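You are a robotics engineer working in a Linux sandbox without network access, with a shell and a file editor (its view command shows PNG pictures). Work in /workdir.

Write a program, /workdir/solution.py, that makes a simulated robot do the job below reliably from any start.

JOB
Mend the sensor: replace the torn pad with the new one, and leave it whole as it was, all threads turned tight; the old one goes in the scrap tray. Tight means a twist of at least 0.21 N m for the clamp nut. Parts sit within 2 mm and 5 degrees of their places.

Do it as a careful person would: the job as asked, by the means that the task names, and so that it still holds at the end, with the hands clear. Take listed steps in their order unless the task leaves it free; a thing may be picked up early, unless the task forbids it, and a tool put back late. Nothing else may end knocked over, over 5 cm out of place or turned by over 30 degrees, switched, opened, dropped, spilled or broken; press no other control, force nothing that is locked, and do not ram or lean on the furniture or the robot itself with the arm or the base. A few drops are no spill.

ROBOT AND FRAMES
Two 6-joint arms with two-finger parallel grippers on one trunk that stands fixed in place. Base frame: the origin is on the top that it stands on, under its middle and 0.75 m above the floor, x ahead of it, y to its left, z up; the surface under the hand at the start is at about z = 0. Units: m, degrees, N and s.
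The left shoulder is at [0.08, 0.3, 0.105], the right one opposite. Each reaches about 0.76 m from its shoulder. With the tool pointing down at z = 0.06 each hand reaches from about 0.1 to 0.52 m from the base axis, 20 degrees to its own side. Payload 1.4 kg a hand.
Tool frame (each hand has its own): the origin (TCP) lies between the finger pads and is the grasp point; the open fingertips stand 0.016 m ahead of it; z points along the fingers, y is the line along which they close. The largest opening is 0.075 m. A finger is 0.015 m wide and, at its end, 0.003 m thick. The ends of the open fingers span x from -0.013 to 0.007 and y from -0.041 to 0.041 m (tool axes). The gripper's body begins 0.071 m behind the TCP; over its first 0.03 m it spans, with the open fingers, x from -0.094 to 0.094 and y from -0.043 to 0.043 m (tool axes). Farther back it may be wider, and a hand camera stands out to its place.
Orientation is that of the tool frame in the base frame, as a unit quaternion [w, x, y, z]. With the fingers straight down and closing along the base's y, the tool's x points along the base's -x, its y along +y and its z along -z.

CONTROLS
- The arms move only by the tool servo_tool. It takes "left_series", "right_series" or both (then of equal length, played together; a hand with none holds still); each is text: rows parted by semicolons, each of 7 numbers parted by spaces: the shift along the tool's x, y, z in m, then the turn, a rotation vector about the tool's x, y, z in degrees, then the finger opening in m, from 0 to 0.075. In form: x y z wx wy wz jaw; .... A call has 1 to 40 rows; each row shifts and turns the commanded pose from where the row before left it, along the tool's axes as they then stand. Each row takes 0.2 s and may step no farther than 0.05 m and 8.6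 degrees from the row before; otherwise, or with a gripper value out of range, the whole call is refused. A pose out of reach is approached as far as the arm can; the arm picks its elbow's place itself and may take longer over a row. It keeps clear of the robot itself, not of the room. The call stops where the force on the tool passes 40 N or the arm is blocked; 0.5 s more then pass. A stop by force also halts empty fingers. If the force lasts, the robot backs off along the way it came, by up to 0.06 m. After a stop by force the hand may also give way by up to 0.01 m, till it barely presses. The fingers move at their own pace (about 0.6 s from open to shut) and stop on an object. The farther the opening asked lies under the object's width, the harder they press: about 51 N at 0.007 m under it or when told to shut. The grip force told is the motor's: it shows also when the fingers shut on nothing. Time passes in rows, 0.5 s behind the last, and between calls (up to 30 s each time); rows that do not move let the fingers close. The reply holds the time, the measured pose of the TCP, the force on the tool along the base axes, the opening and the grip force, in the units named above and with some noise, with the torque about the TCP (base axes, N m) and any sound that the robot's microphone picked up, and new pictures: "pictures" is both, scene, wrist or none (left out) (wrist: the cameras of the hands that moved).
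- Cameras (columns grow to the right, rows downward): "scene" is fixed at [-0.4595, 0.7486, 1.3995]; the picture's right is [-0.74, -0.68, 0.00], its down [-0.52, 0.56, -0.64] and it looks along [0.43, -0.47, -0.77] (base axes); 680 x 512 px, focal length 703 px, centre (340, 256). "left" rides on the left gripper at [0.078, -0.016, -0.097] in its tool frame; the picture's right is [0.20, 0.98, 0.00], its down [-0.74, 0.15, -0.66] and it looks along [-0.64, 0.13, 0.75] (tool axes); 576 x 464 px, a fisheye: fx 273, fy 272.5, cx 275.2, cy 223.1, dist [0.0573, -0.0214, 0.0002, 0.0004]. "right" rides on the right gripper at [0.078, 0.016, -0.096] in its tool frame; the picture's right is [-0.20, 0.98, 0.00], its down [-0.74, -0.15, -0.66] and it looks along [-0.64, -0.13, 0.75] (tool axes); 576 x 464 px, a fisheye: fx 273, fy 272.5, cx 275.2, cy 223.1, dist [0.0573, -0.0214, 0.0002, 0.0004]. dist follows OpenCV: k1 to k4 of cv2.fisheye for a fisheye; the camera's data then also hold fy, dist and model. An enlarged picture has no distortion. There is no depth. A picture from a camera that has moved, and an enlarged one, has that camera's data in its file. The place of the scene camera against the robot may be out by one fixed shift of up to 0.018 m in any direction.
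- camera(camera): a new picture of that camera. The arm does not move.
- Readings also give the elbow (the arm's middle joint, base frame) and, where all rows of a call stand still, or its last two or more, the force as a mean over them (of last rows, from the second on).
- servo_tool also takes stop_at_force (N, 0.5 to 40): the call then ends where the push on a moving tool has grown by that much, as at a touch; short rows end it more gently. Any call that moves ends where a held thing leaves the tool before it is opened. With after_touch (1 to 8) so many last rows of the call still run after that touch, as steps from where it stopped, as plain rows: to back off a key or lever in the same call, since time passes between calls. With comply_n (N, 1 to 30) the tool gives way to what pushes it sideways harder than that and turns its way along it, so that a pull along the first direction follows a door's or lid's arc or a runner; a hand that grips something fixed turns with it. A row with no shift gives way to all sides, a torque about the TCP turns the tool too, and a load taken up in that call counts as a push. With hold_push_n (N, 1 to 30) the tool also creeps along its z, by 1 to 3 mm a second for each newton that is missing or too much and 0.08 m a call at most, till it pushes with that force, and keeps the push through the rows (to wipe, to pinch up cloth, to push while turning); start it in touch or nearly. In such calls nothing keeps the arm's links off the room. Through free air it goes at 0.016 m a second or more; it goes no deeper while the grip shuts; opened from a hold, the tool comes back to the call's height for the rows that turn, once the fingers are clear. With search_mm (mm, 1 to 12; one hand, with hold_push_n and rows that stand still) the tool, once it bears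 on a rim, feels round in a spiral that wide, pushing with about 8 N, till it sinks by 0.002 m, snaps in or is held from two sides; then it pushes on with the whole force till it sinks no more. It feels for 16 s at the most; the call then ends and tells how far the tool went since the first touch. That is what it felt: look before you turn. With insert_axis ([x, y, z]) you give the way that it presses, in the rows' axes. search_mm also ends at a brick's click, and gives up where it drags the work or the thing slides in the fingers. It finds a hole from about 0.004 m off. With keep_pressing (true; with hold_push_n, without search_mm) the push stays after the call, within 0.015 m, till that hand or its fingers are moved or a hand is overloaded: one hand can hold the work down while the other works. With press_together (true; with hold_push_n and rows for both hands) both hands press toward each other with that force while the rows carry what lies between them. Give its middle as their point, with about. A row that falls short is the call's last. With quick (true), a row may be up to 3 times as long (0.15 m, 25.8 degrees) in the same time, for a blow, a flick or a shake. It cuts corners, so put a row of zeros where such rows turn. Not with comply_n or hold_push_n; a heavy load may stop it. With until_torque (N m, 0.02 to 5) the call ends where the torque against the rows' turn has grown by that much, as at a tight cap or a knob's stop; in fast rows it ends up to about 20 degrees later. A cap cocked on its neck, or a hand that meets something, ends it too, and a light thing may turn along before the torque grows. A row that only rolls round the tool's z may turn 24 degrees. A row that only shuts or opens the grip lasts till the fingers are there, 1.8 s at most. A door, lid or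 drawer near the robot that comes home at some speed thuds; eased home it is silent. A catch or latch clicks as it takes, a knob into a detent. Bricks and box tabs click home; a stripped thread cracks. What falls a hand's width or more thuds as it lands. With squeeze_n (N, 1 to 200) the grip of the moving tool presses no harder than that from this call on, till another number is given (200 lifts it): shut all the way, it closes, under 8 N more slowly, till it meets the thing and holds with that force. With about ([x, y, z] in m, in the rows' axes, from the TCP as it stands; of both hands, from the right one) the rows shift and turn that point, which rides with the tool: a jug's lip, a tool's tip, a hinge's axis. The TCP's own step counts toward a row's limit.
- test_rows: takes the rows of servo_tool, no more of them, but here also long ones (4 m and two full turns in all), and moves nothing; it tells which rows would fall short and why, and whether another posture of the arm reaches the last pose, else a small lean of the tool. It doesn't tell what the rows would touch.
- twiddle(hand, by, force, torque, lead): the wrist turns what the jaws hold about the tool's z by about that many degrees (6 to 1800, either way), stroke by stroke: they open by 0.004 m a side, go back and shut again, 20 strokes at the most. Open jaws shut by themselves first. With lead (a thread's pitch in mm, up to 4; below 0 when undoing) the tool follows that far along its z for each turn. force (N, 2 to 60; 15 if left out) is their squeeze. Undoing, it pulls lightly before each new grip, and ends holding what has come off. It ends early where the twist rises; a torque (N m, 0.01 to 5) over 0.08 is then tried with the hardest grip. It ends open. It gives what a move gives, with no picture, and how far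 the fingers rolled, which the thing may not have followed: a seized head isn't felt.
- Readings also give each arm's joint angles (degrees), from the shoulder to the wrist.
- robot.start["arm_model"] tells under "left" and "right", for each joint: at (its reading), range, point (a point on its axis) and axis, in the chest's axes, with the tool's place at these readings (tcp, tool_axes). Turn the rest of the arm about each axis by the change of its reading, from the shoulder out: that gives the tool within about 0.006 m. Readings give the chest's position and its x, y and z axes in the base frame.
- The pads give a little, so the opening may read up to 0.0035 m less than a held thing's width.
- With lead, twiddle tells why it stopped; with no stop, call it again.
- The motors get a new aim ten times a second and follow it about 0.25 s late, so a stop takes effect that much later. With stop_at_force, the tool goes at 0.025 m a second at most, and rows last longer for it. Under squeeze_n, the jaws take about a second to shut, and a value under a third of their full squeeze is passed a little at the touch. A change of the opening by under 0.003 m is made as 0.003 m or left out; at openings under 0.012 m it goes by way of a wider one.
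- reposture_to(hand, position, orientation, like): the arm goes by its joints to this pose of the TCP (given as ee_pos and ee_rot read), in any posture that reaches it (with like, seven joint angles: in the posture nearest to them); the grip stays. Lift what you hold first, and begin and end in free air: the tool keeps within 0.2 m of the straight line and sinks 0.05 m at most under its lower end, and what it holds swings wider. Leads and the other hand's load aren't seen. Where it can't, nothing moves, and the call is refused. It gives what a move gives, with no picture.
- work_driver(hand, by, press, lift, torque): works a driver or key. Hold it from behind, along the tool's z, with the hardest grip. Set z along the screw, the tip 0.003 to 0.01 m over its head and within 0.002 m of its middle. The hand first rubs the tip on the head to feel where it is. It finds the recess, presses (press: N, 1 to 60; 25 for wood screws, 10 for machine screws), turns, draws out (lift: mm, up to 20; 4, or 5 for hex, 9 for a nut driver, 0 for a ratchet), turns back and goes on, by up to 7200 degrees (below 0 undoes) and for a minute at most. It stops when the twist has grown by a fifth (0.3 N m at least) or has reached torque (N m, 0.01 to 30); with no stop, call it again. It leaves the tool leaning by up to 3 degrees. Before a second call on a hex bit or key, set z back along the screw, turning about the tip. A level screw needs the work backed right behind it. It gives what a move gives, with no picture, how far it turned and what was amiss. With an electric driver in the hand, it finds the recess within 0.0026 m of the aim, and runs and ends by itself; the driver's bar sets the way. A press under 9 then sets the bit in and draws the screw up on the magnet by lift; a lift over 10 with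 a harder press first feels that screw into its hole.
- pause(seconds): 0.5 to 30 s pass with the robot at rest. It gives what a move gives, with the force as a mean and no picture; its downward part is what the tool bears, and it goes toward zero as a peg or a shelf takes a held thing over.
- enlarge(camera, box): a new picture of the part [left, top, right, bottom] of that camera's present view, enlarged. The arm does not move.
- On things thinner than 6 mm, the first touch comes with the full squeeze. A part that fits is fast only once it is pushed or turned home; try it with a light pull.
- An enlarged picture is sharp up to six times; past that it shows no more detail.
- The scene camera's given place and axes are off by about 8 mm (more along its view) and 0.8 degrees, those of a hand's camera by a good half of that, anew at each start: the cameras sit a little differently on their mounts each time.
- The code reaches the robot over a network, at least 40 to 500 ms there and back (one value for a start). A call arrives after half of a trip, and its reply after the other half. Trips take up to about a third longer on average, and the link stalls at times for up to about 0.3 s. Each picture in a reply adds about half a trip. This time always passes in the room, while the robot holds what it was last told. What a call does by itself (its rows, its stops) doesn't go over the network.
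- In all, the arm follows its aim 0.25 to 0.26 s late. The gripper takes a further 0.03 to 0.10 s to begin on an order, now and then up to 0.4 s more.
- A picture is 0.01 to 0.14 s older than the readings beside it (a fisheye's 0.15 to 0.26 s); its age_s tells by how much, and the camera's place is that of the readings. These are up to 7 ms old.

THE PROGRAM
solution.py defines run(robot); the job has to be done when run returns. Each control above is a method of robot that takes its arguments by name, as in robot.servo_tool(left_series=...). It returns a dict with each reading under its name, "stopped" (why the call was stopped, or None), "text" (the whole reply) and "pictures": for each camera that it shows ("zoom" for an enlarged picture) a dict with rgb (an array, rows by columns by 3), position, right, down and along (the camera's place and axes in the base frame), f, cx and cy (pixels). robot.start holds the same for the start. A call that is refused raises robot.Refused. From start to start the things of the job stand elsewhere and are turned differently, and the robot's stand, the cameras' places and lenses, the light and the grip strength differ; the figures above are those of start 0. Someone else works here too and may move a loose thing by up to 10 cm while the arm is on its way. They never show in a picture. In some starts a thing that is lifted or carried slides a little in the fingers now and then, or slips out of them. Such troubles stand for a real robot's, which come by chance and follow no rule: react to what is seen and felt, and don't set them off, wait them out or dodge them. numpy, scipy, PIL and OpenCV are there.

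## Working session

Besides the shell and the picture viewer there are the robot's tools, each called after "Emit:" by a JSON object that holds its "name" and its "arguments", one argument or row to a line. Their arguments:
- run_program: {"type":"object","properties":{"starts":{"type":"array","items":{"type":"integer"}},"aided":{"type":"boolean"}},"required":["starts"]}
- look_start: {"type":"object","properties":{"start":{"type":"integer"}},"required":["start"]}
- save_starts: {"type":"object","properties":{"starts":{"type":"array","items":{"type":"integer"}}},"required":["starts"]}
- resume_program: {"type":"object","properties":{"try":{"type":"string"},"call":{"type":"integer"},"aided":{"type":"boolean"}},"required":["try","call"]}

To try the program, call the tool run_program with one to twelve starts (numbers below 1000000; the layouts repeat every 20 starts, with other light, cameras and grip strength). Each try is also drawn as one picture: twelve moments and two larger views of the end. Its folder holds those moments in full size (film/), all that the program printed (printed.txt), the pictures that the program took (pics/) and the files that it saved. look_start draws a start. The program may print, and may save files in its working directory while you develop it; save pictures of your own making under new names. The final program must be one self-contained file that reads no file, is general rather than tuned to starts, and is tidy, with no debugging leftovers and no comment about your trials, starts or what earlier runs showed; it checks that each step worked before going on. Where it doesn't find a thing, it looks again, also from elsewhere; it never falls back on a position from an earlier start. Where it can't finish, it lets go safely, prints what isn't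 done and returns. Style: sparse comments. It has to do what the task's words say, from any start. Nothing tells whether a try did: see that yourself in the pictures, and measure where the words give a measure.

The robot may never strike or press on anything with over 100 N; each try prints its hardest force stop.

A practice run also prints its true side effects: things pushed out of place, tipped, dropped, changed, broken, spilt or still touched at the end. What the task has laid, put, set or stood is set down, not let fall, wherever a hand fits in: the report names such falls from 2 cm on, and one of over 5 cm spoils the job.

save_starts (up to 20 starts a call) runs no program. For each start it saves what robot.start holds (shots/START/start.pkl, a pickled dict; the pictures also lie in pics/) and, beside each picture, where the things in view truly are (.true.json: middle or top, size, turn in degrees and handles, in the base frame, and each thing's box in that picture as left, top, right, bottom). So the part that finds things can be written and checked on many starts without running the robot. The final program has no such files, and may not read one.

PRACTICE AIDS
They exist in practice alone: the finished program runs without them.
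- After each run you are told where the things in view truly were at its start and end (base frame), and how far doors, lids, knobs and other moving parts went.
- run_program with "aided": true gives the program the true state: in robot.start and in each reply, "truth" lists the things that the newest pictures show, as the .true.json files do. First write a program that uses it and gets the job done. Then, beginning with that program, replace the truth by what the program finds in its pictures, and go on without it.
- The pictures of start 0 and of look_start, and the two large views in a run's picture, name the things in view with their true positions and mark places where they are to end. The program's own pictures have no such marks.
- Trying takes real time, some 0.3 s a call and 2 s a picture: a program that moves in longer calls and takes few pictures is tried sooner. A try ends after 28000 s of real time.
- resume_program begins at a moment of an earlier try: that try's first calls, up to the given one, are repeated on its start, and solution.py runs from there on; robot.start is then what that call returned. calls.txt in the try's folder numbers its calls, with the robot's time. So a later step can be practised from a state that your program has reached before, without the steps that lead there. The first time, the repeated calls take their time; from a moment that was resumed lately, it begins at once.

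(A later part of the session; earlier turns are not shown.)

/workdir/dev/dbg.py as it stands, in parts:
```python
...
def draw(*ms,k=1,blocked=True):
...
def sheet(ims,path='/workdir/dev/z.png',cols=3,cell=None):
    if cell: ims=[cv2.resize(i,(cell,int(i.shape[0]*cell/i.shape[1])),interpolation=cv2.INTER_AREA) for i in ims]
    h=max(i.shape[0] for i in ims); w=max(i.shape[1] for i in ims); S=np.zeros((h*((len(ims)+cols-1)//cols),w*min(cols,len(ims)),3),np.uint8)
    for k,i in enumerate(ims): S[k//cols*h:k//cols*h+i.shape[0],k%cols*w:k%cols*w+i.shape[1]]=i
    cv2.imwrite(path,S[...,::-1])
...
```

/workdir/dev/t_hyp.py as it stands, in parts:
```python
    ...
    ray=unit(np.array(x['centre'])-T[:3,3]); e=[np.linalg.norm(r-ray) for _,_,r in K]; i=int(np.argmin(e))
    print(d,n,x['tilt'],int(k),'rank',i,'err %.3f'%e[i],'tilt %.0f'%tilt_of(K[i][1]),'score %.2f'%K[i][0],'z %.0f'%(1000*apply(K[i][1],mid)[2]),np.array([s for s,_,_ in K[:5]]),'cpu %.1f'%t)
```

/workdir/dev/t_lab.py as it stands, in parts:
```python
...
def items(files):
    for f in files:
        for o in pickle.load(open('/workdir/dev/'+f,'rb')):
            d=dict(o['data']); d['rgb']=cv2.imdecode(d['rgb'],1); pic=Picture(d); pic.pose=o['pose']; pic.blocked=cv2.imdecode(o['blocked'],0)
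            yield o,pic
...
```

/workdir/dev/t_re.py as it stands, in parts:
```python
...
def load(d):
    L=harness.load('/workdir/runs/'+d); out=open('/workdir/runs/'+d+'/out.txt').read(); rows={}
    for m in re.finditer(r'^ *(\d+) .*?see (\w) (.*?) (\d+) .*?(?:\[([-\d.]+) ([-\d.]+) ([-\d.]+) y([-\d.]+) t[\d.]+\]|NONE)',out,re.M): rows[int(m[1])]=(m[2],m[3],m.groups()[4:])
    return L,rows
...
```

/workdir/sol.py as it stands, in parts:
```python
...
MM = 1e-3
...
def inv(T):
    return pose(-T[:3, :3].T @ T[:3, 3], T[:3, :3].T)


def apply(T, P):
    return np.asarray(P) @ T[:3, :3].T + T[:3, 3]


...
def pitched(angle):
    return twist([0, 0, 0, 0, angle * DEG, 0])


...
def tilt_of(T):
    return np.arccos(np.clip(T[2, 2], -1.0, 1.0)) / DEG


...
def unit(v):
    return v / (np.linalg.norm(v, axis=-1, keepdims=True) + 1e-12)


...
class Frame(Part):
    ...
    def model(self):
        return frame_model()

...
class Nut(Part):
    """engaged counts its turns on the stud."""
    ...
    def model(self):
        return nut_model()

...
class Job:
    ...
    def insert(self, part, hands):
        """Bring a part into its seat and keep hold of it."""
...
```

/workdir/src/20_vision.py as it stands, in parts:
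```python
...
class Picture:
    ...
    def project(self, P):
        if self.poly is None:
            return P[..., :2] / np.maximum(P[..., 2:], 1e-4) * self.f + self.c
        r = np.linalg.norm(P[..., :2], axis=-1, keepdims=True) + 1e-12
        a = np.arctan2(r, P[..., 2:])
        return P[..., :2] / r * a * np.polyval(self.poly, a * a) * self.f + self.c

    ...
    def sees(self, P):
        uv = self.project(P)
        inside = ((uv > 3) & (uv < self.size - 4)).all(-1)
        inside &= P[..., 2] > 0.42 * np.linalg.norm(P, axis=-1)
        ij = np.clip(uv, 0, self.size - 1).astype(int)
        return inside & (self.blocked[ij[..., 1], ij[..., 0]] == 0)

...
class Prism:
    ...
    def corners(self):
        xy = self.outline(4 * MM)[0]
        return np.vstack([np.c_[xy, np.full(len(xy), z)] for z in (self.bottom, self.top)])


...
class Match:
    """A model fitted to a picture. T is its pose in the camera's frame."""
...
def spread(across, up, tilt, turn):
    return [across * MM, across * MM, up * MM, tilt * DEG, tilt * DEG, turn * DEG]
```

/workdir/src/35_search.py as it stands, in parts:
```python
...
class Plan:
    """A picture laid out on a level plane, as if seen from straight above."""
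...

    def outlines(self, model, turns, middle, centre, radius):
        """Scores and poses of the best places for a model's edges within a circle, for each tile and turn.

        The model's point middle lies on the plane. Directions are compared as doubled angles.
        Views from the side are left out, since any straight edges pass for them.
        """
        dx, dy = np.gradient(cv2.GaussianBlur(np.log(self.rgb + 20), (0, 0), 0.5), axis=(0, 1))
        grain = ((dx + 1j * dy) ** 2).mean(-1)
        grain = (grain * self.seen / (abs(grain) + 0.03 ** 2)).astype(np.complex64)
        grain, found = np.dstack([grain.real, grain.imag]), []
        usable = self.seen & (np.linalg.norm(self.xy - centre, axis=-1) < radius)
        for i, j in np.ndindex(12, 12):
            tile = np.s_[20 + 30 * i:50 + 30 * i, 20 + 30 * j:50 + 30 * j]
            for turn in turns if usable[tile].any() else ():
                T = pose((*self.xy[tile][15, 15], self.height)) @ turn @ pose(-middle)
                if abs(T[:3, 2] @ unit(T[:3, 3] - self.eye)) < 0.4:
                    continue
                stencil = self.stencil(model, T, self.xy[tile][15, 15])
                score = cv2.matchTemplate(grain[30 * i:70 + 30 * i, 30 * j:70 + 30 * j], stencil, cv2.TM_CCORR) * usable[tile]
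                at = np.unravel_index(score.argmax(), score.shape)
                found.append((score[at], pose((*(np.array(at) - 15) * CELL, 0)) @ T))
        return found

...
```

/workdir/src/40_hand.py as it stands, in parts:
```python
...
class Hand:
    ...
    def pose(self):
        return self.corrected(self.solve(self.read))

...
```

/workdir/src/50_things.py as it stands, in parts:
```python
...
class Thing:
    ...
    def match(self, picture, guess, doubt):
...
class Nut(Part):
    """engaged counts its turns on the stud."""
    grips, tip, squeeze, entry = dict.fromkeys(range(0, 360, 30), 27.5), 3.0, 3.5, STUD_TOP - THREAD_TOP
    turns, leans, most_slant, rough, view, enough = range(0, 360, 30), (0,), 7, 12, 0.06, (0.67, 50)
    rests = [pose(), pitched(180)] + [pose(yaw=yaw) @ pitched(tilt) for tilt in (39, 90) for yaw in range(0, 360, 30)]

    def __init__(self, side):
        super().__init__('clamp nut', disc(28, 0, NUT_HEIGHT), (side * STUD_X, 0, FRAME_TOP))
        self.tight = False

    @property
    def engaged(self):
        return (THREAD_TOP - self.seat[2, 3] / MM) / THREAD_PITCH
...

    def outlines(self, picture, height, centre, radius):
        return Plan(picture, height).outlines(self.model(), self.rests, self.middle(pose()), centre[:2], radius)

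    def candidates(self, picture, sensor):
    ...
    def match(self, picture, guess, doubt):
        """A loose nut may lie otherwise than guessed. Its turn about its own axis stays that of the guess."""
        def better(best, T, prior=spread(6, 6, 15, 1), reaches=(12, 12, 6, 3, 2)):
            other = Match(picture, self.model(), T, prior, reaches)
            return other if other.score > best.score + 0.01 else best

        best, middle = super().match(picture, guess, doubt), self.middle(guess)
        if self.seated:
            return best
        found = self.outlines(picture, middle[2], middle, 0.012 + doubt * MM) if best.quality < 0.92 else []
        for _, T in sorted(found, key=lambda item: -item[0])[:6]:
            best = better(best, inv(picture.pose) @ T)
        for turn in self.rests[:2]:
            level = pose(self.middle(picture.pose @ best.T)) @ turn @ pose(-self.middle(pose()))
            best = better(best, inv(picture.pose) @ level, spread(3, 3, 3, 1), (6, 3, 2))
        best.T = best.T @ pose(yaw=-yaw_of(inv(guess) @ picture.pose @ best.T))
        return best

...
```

View /workdir/dev/z.png

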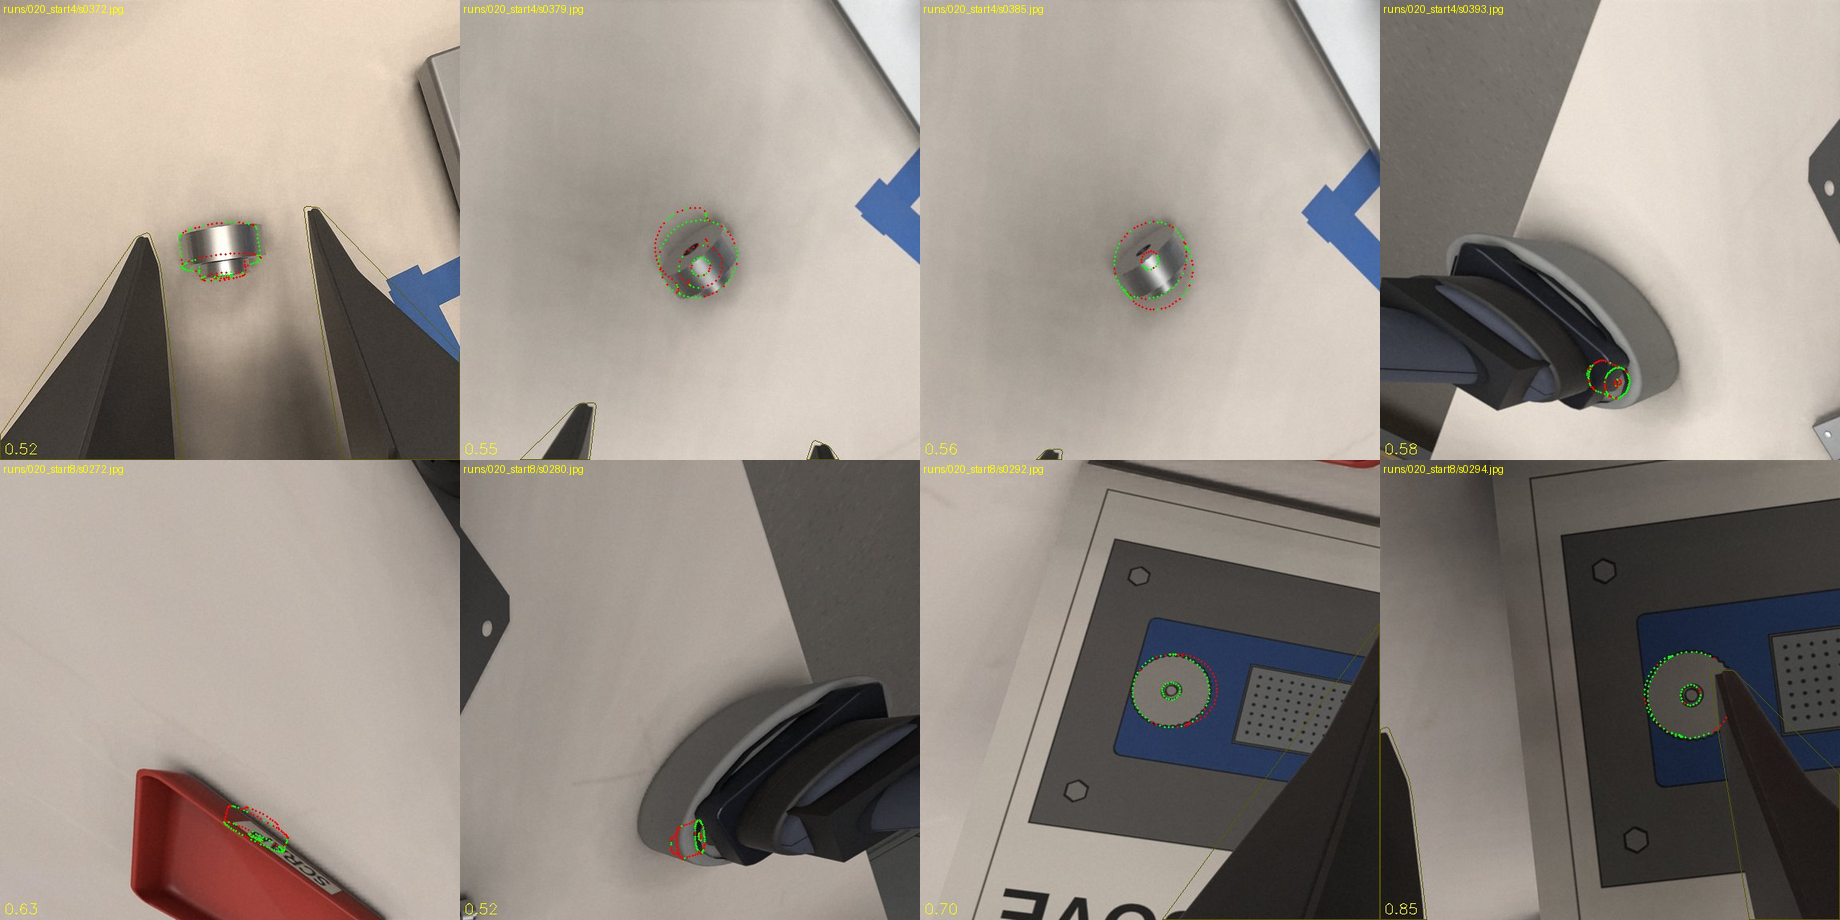

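```bash
cd /workdir; cat dev/t_collect.py dev/dbg.py dev/harness.py; cp -r src src_v3
```

```text
"""replays runs (same code) and keeps every nut measurement with its truth: t_collect.py MODULE OUT RUN..."""
import sys,os,pickle,io,contextlib; sys.path[:0]=['/workdir/dev','/workdir']
import harness, sol, importlib, numpy as np, cv2
mod=importlib.import_module(sys.argv[1]); os.makedirs('/tmp/rp',exist_ok=True); os.chdir('/tmp/rp')
out=[]; m0=sol.Nut.measure; JOB=[]
i0=sol.Job.__init__
def init(s,r): i0(s,r); JOB.append(s)
sol.Job.__init__=init
for d in sys.argv[3:]:
    L=harness.load('/workdir/runs/'+d); P=harness.Proxy(None,L)
    def measure(s,pic,guess,doubt):
        r=L[P.n][2]; tr=[t for t in r['truth'] if t['name']=='clamp nut']; se=[t for t in r['truth'] if t['name']=='touch sensor']
        S=[t for t in L[0][2]['truth'] if t['name']=='touch sensor'][0]; job=JOB[-1]
        W=sol.pose((*S['centre'][:2],0),yaw=S['yaw']); K=job.sensor.pose
        if W[:3,0]@K[:3,0]<0: W=W@sol.pose(yaw=180)
        X=K@sol.inv(W)
        out.append(dict(run=d,n=P.n,data=harness.pack(r)['pictures']['zoom'],pose=pic.pose.copy(),blocked=cv2.imencode('.png',pic.blocked)[1],guess=guess.copy(),doubt=doubt,seated=s.seated,held=job.holder(s) is not None,
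                        truth=[(sol.apply(X,t['centre']),t['tilt']) for t in tr]))
        return m0(s,pic,guess,doubt)
    sol.Nut.measure=measure
    try:
        with contextlib.redirect_stdout(io.StringIO()): mod.run(P)
    except (harness.Ended,Exception) as e: print(d,P.n,repr(e)[:100])
    print(d,len(out),flush=True)
pickle.dump(out,open('/workdir/dev/'+sys.argv[2],'wb'))
import numpy as np, cv2
from sol import *
np.set_printoptions(precision=2,suppress=True,linewidth=170)
def show(T): x=untwist(T); return np.r_[x[:3]*1000,np.degrees(x[3:])].round(2)
def sx(x): return np.r_[x[:3]*1000,np.degrees(x[3:])].round(2)
def truth(r,name): return [t for t in r['truth'] if t['name']==name]
def draw(*ms,k=1,blocked=True):
    pic=ms[0].picture
    im=pic.rgb.astype(np.uint8).copy()
    if blocked: cv2.drawContours(im,cv2.findContours(pic.blocked.copy(),cv2.RETR_LIST,cv2.CHAIN_APPROX_NONE)[0],-1,(90,90,0),1)
    im=cv2.resize(im,None,fx=k,fy=k,interpolation=cv2.INTER_CUBIC)
    for m in ms:
        for g,u in zip(m.good,pic.project(apply(m.T,m.rows[:,:3]))):
            cv2.circle(im,tuple(((u+.5)*k-.5).round().astype(int).tolist()),1,(0,255,0) if g else (255,0,0),-1)
    cv2.putText(im,' '.join('%.2f'%m.quality for m in ms),(5,im.shape[0]-8),0,.6,(255,255,0),1)
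    return im
def sheet(ims,path='/workdir/dev/z.png',cols=3,cell=None):
    if cell: ims=[cv2.resize(i,(cell,int(i.shape[0]*cell/i.shape[1])),interpolation=cv2.INTER_AREA) for i in ims]
    h=max(i.shape[0] for i in ims); w=max(i.shape[1] for i in ims); S=np.zeros((h*((len(ims)+cols-1)//cols),w*min(cols,len(ims)),3),np.uint8)
    for k,i in enumerate(ims): S[k//cols*h:k//cols*h+i.shape[0],k%cols*w:k%cols*w+i.shape[1]]=i
    cv2.imwrite(path,S[...,::-1])
class Fake:
    def __init__(s,start): s.start=start
def brief(r): return ' | '.join(l for l in r['text'].split('\n') if not l.startswith(('chest','left_e','right_e','left_j','right_j','left joints','right joints')))
"""Dev only: wraps the robot, logs every call and reply, sends prints to a file; can replay an earlier log."""
import pickle, sys, time, traceback, cv2, numpy as np, contextlib
def pack(r):
    o=dict(r); o['pictures']={}
    for k,p in (r.get('pictures') or {}).items():
        q=dict(p); q['rgb']=cv2.imencode('.png',np.ascontiguousarray(p['rgb']),[cv2.IMWRITE_PNG_COMPRESSION,1])[1]; o['pictures'][k]=q
    return o
def load(d):
    out=[]
    with open(d+'/log.pkl','rb') as f:
        while True:
            try: n,kw,r=pickle.load(f)
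            except EOFError: break
            for p in r.get('pictures',{}).values(): p['rgb']=cv2.imdecode(p['rgb'],1)
            out.append((n,kw,r))
    return out
class Ended(BaseException): pass
class Proxy:
    def __init__(s,robot,script=()):
        s._r=robot; s._script=script; s.start=script[0][2] if script else robot.start
        s.Refused=robot.Refused if robot else ValueError; s._f=open('log.pkl','wb') if robot else None; s.n=0; s.clock=0
        s._log('start',{},s.start)
    def _log(s,n,kw,r):
        if s._f: pickle.dump((n,kw,pack(r)),s._f); s._f.flush()
    def __getattr__(s,n):
        def g(**kw):
            if s.n+1<len(s._script):
                name,_,r=s._script[s.n+1]
                assert name==n,'replay differs at call %d: %s for %s'%(s.n+1,n,name)
                if s.n+2==len(s._script): print('--- live from here')
            elif s._r is None: raise Ended
            else: r=getattr(s._r,n)(**kw)
            s.n+=1; s.clock=r.get('clock',s.clock); s._log(n,kw,r); return r
        return g
def go(robot,fn,replay=None,upto=None):
    with open('out.txt','w',buffering=1) as f, contextlib.redirect_stdout(f):
        t=time.time()
        try: fn(Proxy(robot,load('/workdir/runs/'+replay)[:upto+1] if replay else ()))
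        except Exception: traceback.print_exc(file=f); print('CRASH',file=sys.stderr)
        print('real %.0f s'%(time.time()-t))
```

```bash
cd /workdir; (python dev/t_collect.py drops nC.pkl 020_start1 020_start4 020_start13 & python dev/t_collect.py drops nD.pkl 020_start6 020_start8 020_start15; wait)
cat > dev/t_side.py <<'E'
"""views of side-lying nuts, with the best of many fits"""
import sys,pickle,time; sys.path[:0]=['/workdir/dev','/workdir']
from dbg import *; import sol, t_lab
out=[]; seen=set()
for o,pic in t_lab.items(['nA.pkl','nB.pkl','nC.pkl','nD.pkl']):
    for c,t in o['truth']:
        P=apply(inv(pic.pose),c)
        if 70<t<110 and not o['held'] and pic.sees(P[None])[0] and np.linalg.norm(pic.project(P)-pic.size/2)<pic.size[0]*.35:
            key=(o['run'],*(c*100).round(),*(pic.pose[:3,3]*50).round())
            if key in seen: continue
            seen.add(key); out.append((o,c))
print(len(out)); pickle.dump(out,open('/workdir/dev/side.pkl','wb'))
ims=[]
for o,c in out[:48]:
    d=dict(o['data']); d['rgb']=cv2.imdecode(d['rgb'],1); pic=Picture(d); pic.pose=o['pose']
    P=apply(inv(pic.pose),c); k=pic.f[0]/np.linalg.norm(P)
    im=cv2.resize(cv2.getRectSubPix(d['rgb'],(int(k*.06),)*2,tuple(map(float,pic.project(P)))),(240,240)); cv2.putText(im,'%s %d k%.1f'%(o['run'][1:3]+o['run'][9:],o['n'],k/1000),(3,14),0,.5,(255,255,0)); ims.append(im)
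sheet(ims,cols=8)
E
python dev/t_side.py
```

```text
020_start6 51
020_start1 66
020_start8 155
020_start4 169
Still running in the background as job /tmp/bash_jobs.1000/6faebac6c060 (pid 6285).
```

View /workdir/dev/z.png

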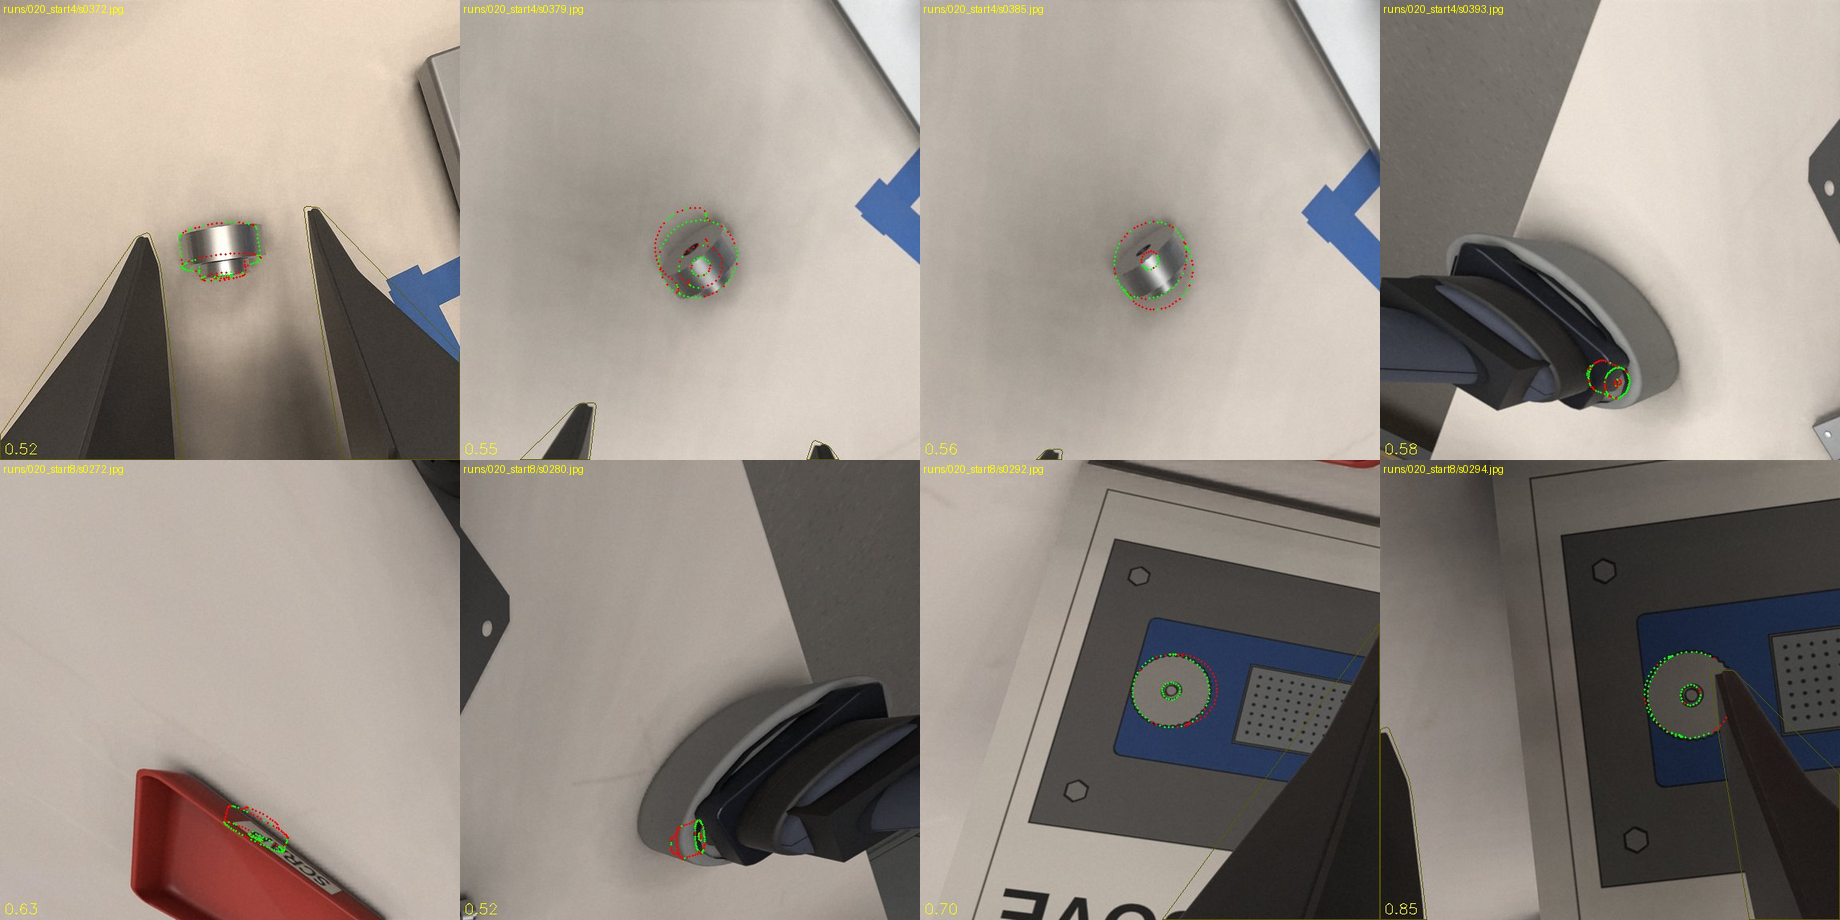

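```bash
cat /tmp/bash_jobs.1000/6faebac6c060/stdout /tmp/bash_jobs.1000/6faebac6c060/stderr
```

```text
020_start6 51
020_start1 66
020_start8 155
020_start4 169
020_start13 293
020_start15 347
54
```

View /workdir/dev/z.png

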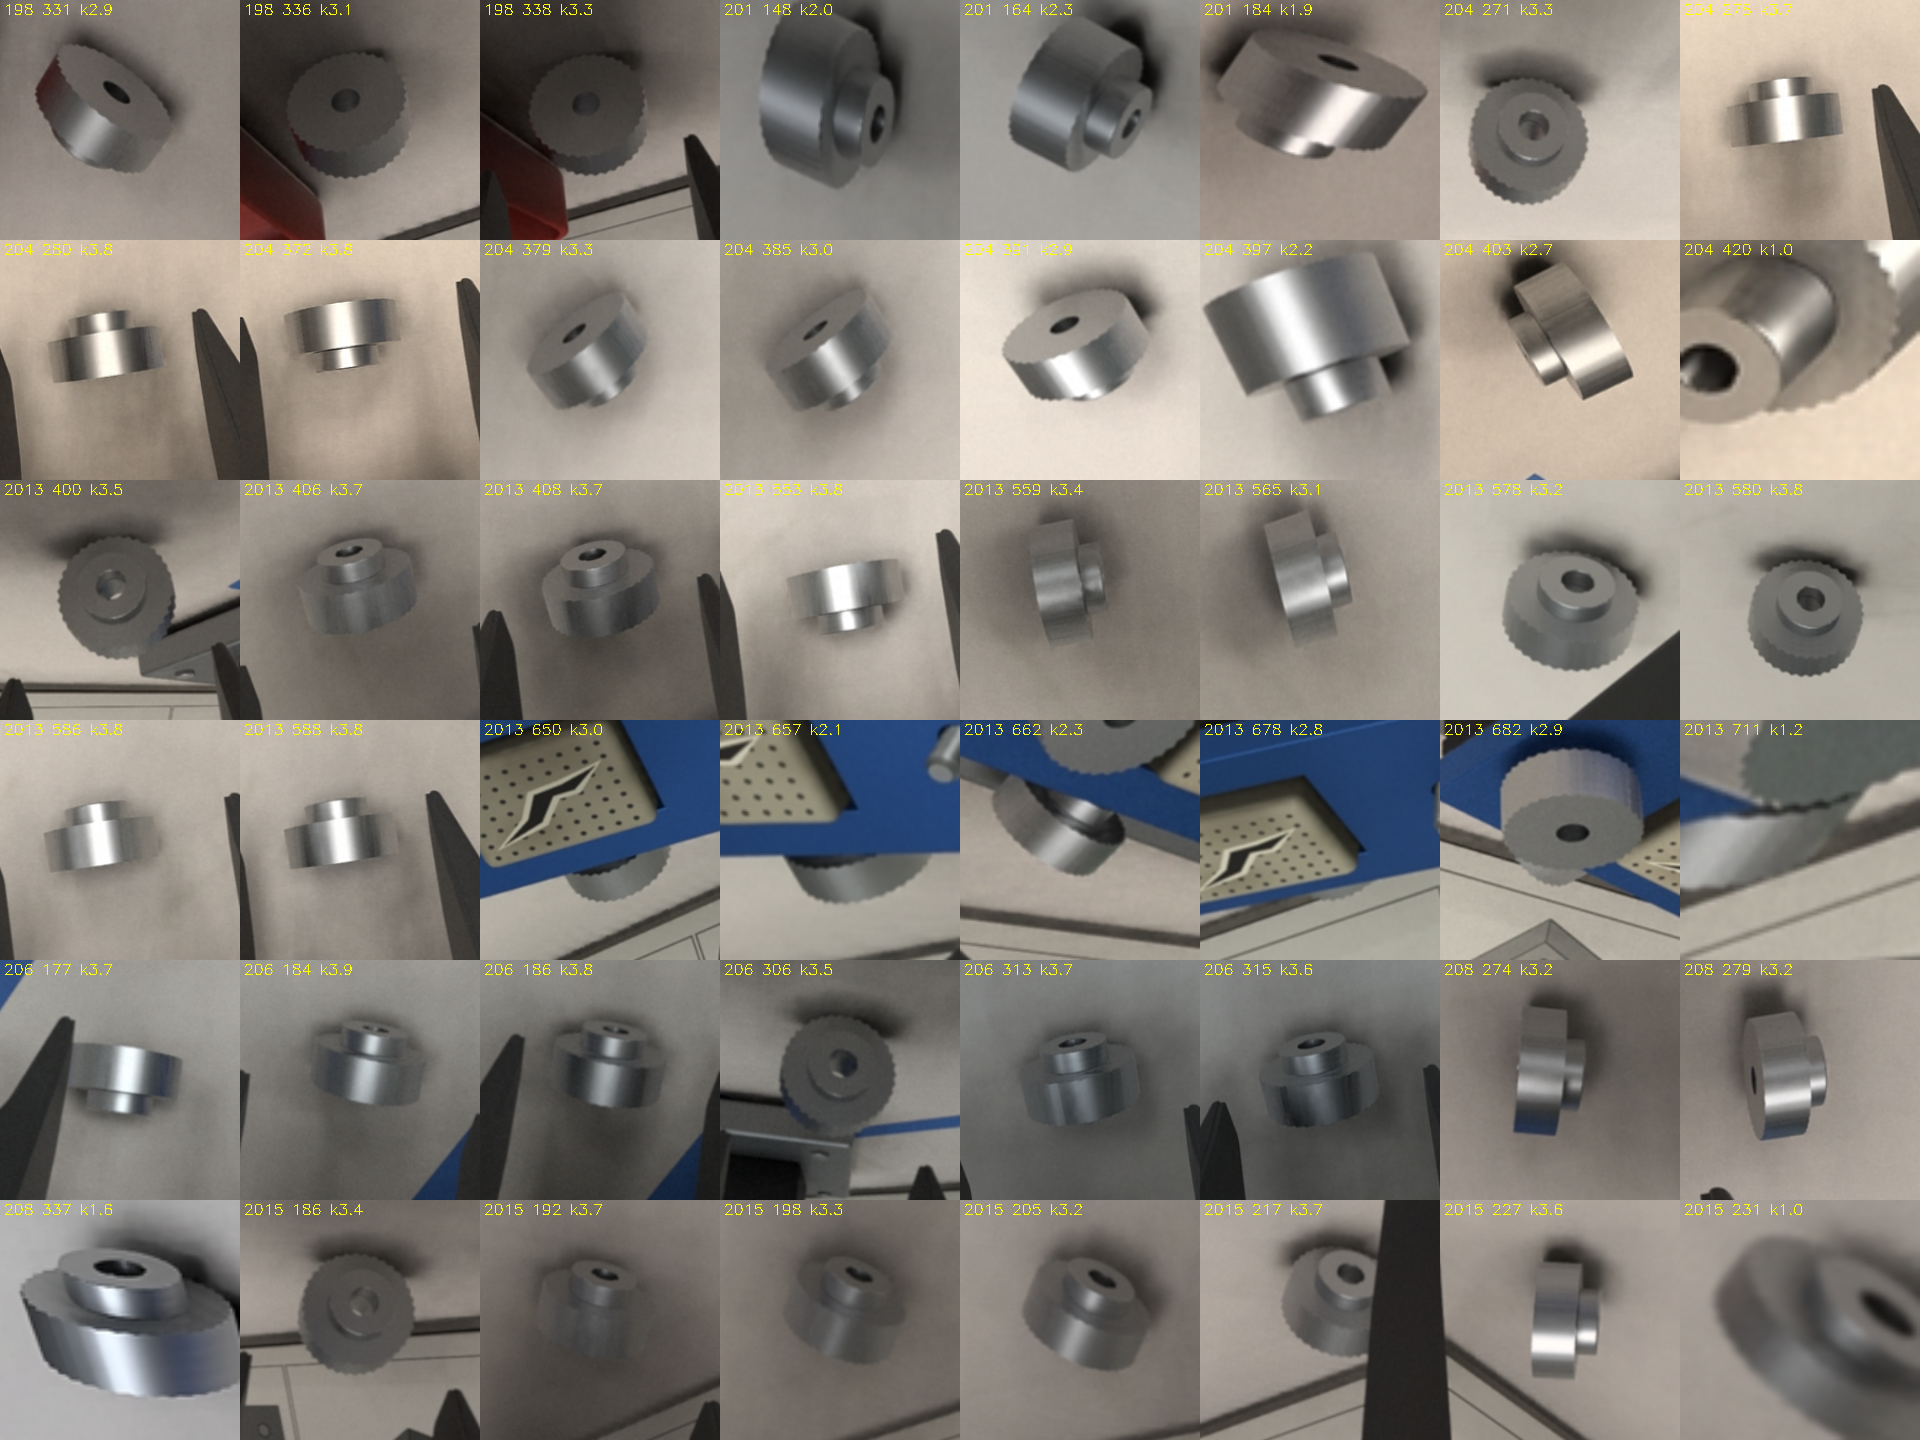

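```bash
cd /workdir; cat > dev/t_side2.py <<'E'
import sys,pickle,time; sys.path[:0]=['/workdir/dev','/workdir']
from dbg import *; import sol
from multiprocessing import Pool
def work(a):
    o,c=a
    d=dict(o['data']); d['rgb']=cv2.imdecode(d['rgb'],1); pic=Picture(d); pic.pose=o['pose']; pic.blocked=cv2.imdecode(o['blocked'],0)
    nut=Nut(1); ms=[]
    for yaw in range(0,360,15):
        for dx,dy in ((0,0),(4,0),(-4,0),(0,4),(0,-4)):
            T=pose(c+[dx*MM,dy*MM,0],yaw=yaw)@pitched(90)@pose((0,0,-.0075))
            ms.append(Match(pic,nut.model(),inv(pic.pose)@T,spread(4,4,6,1),(12,6,3,2)))
    m=max(ms,key=lambda m:m.score)
    share=[m.good[m.rows[:,11]==k].mean() if (m.rows[:,11]==k).any() else np.nan for k in range(len(m.model.edges))]
    P=apply(inv(pic.pose),c); k=pic.f[0]/np.linalg.norm(P)
    im=cv2.resize(cv2.getRectSubPix(draw(m),(int(k*.06),)*2,tuple(map(float,pic.project(P)))),(240,240)); cv2.putText(im,'%s %d q%.2f t%.0f'%(o['run'][1:3]+o['run'][9:],o['n'],m.quality,tilt_of(pic.pose@m.T)),(3,14),0,.5,(255,255,0))
    return im,pic.pose@m.T,m.quality,share
L=pickle.load(open('/workdir/dev/side.pkl','rb'))
R=Pool(2).map(work,L)
pickle.dump([r[1:] for r in R],open('/workdir/dev/side_best.pkl','wb'))
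sheet([r[0] for r in R[:48]],cols=8)
print(np.sort([r[2] for r in R]))
E
OMP_NUM_THREADS=1 python dev/t_side2.py
```

```text
[0.39 0.43 0.44 0.45 0.46 0.48 0.51 0.57 0.57 0.59 0.59 0.6  0.69 0.7  0.71 0.72 0.77 0.77 0.77 0.78 0.78 0.78 0.79 0.79 0.8  0.8  0.8  0.82 0.82 0.83 0.83 0.83 0.83
 0.84 0.84 0.85 0.85 0.85 0.87 0.88 0.89 0.89 0.91 0.91 0.92 0.93 0.94 0.94 0.94 0.95 0.95 0.97 0.97 0.97]
```

View /workdir/dev/z.png

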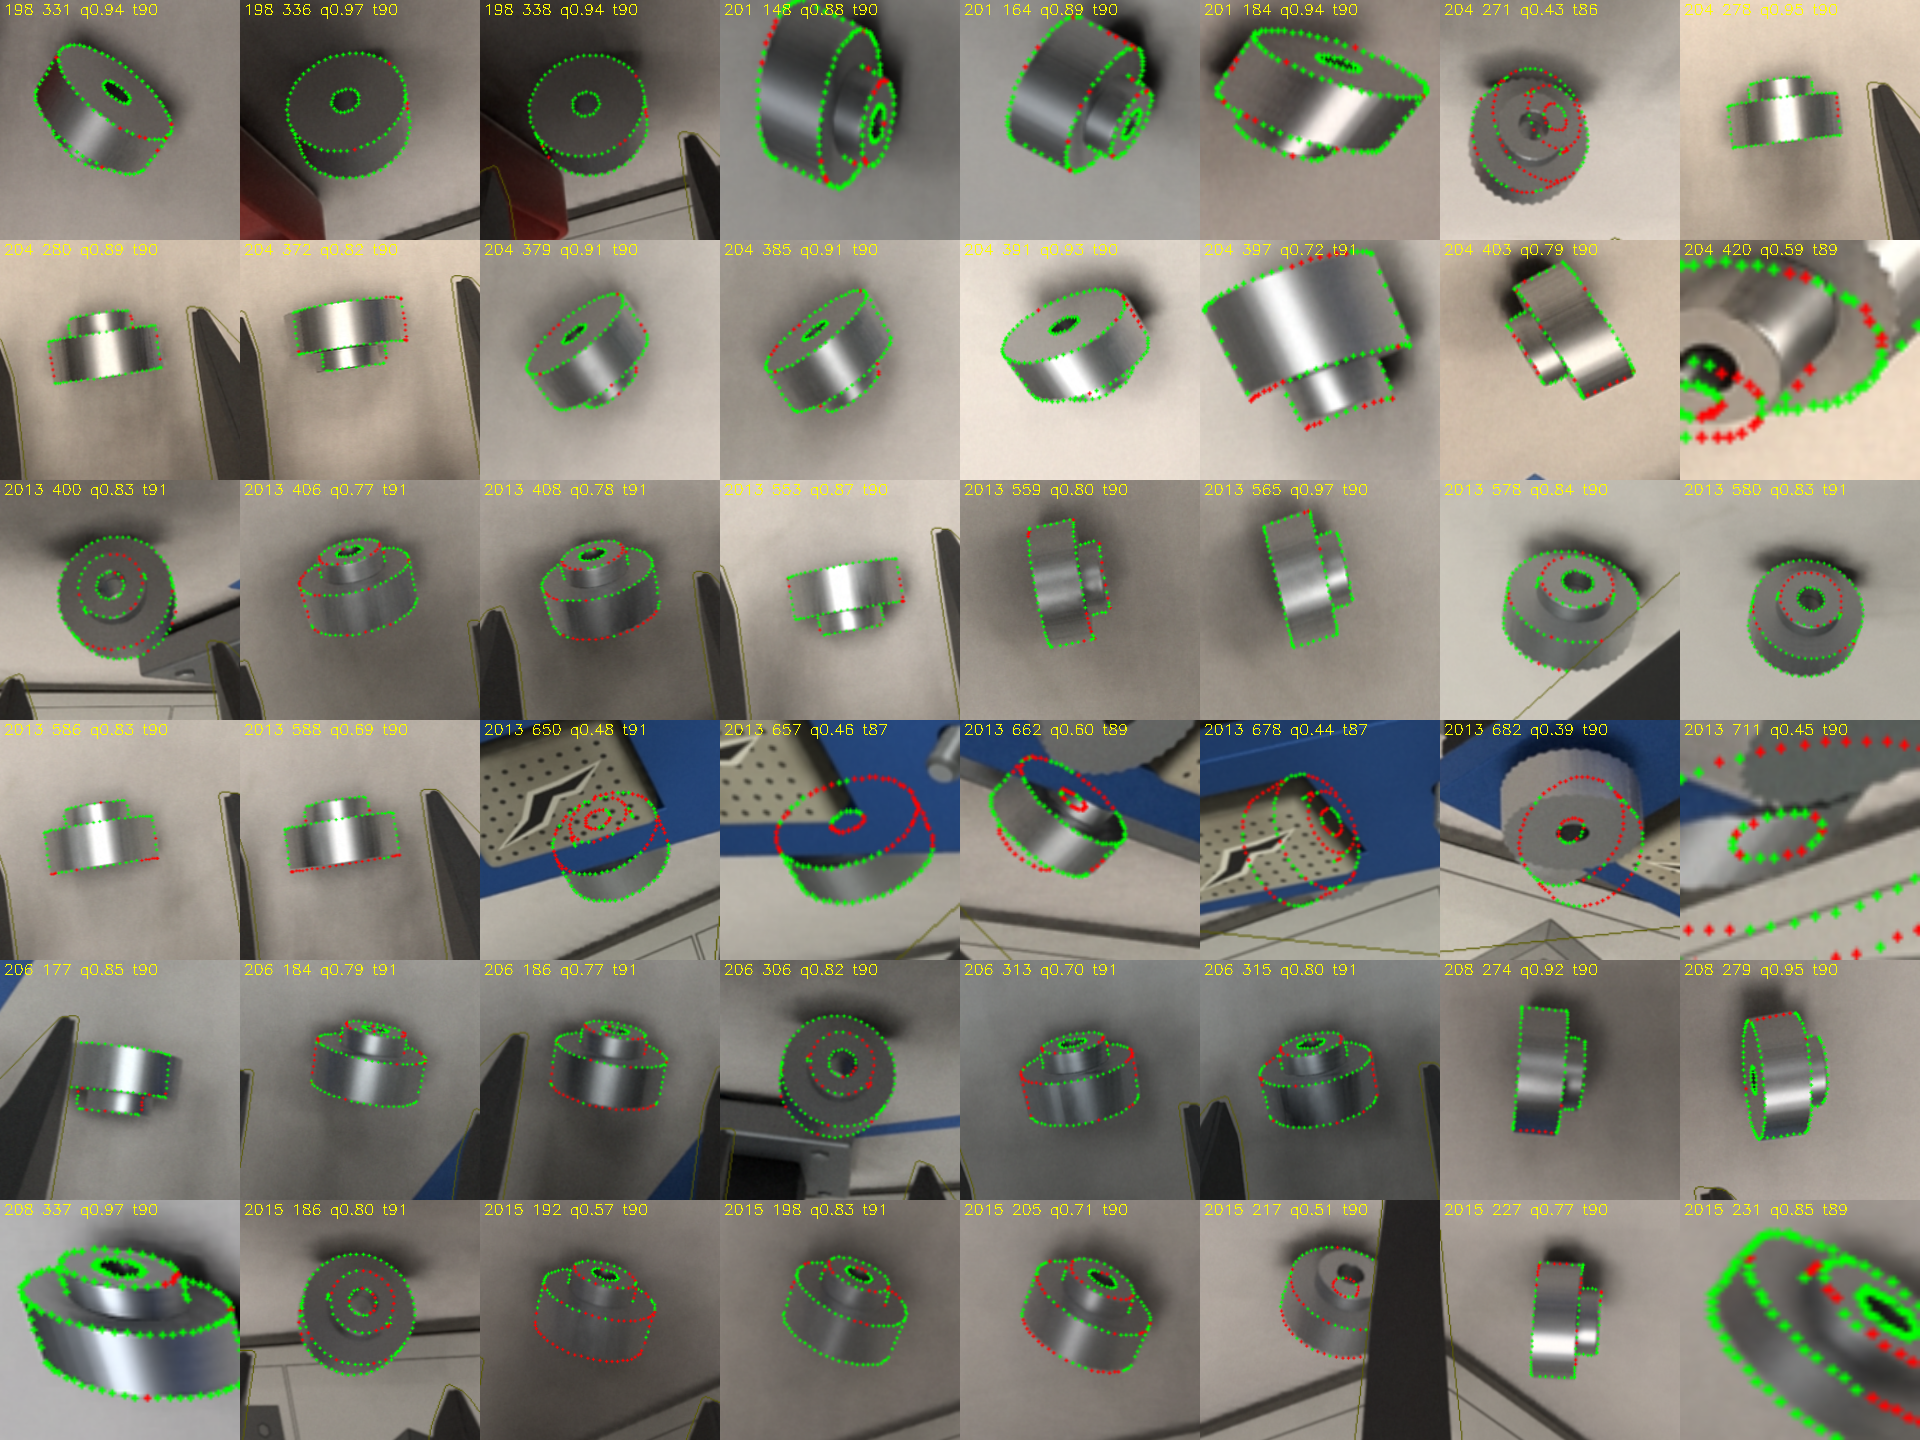

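```bash
cd /workdir; cat > /tmp/e3.py <<'E'
import sys; sys.path.insert(0,'/workdir/dev'); from ed import F
with F('35_search.py') as f:
    f.rep("def outlines(self, model, turns, middle, centre, radius):","def outlines(self, model, turns, middle, centre, radius, facing):")
    f.rep("        Views from the side are left out, since any straight edges pass for them.\n","        Turns whose axis points at the camera by less than facing are left out.\n")
    f.rep("unit(T[:3, 3] - self.eye)) < 0.4:","unit(T[:3, 3] - self.eye)) < facing:")
with F('50_things.py') as f:
    f.rep("""    def outlines(self, picture, height, centre, radius):
        return Plan(picture, height).outlines(self.model(), self.rests, self.middle(pose()), centre[:2], radius)
""","""    def outlines(self, picture, height, centre, radius, facing=0.4):
        \"\"\"A wide search leaves out views from the side, since any straight edges pass for them.\"\"\"
        return Plan(picture, height).outlines(self.model(), self.rests, self.middle(pose()), centre[:2], radius, facing)
""")
    f.rep("for tilt in (39, 90) for yaw in range(0, 360, 30)]","for tilt in (39, 90) for yaw in range(0, 360, 24)]")
    f.cut("        def better(best, T","        best.T = best.T @ pose(yaw=-yaw_of","""        def better(best, T, *limits):
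            other = Match(picture, self.model(), inv(picture.pose) @ T, *limits)
            return other if other.score > best.score + 0.01 else best

        best, middle = super().match(picture, guess, doubt), self.middle(guess)
        if self.seated:
            return best
        found = self.outlines(picture, middle[2], middle, 0.012 + doubt * MM, 0.0) if best.quality < 0.92 else []
        for _, T in sorted(found, key=lambda item: -item[0])[:10]:
            best = better(best, T, spread(6, 6, 15, 1), (12, 12, 6, 3, 2))
        middle = self.middle(picture.pose @ best.T)
        for turn in self.rests if best.quality < 0.85 else self.rests[:2]:
            best = better(best, pose(middle) @ turn @ pose(-self.middle(pose())), spread(4, 4, 5, 1), (12, 6, 3, 2))
""")
E
python /tmp/e3.py; dev/build.sh; cat > dev/t_lab.py <<'E'
"""runs Nut.match on the labelled sets"""
import sys,pickle,time; sys.path[:0]=['/workdir/dev','/workdir']
from dbg import *; import sol
from multiprocessing import Pool
def picture(o):
    d=dict(o['data']); d['rgb']=cv2.imdecode(d['rgb'],1); pic=Picture(d); pic.pose=o['pose']; pic.blocked=cv2.imdecode(o['blocked'],0); return pic
def label(o,pic,T):
    nut=Nut(1); m=nut.middle(T)-pic.pose[:3,3]; best=(9,0,0)
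    for c,t in o['truth']:
        v=c-pic.pose[:3,3]; e=np.linalg.norm(np.cross(unit(m),v))
        if e<best[0]: best=(e,t,np.linalg.norm(m)-np.linalg.norm(v))
    return best
def work(o):
    pic=picture(o); t=time.process_time()
    nut=Nut(1); nut.seated=o['seated']; m=nut.match(pic,o['guess'],o['doubt'])
    if not m.quality: return None
    T=pic.pose@m.T; L=label(o,pic,T); G=label(o,pic,o['guess'])
    share=[m.good[m.rows[:,11]==k].mean() if (m.rows[:,11]==k).any() else np.nan for k in range(len(m.model.edges))]
    k=pic.f[0]/np.linalg.norm(m.T[:3,3])
    im=cv2.resize(cv2.getRectSubPix(draw(m),(int(k*.06),)*2,tuple(map(float,pic.project(apply(m.T,[0,0,.01]))))),(240,240))
    return dict(run=o['run'],n=o['n'],doubt=o['doubt'],held=o['held'],q=m.quality,count=m.count,tilt=tilt_of(T),err=L[0],true=L[1],depth=L[2],share=np.array(share),im=im,gerr=G[0],gtrue=G[1],low=apply(T,nut.shape.corners())[:,2].min(),cpu=time.process_time()-t,T=T,guess=o['guess'],dist=np.linalg.norm(m.T[:3,3]))
if __name__=='__main__':
    O=[]; seen=set()
    for f in 'ABCD':
        for o in pickle.load(open('/workdir/dev/n%s.pkl'%f,'rb')):
            key=(o['run'],*(o['guess'][:3,3]*100).round(),*(o['pose'][:3,3]*50).round(),o['doubt'])
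            if key in seen or o['seated']: continue
            seen.add(key); O.append(o)
    print(len(O))
    cv2.setNumThreads(0)
    pickle.dump([r for r in Pool(2).map(work,O,4) if r],open('/workdir/dev/r.pkl','wb'))
E
cat > dev/t_lab2.py <<'E'
import sys,pickle; sys.path[:0]=['/workdir/dev','/workdir']
from dbg import *
R=pickle.load(open('/workdir/dev/r.pkl','rb'))
def cls(r):
    if r['err']>.012 or abs(r['depth'])>.03: return 'missed' if r['gerr']<.015 else 'false'
    return 'ok%d'%(30*round(r['true']/30)) if abs(r['tilt']-r['true'])<20 else 'wrong%d'%(30*round(r['true']/30))
G={}
for r in R: G.setdefault(cls(r),[]).append(r)
for k,v in sorted(G.items()):
    print(k,len(v),'q',np.percentile([r['q'] for r in v],[0,10,50,90,100]),'depth',np.percentile([r['depth']*1e3 for r in v],[10,50,90]),'cpu %.1f'%np.mean([r['cpu'] for r in v]))
bad=[r for k,v in sorted(G.items()) for r in v if (k.startswith('ok') and r['q']<float(sys.argv[1])) or (not k.startswith('ok') and r['q']>float(sys.argv[2]) and r['count']>50)]
ims=[]
for r in bad[:48]:
    print(cls(r),r['run'],r['n'],r['doubt'],'q %.2f n %d tilt %.0f low %.0f dist %.0f'%(r['q'],r['count'],r['tilt'],r['low']*1e3,r['dist']*1e3),r['share'])
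    im=r['im']; cv2.putText(im,'%s %s %d %.2f'%(cls(r),r['run'][9:],r['n'],r['q']),(3,14),0,.5,(255,255,0)); ims.append(im)
if ims: sheet(ims,cols=8)
E
OMP_NUM_THREADS=1 python dev/t_lab.py; python dev/t_lab2.py .70 .67
```

```text
862
Still running in the background as job /tmp/bash_jobs.1000/73819959f2e8 (pid 6462).
```

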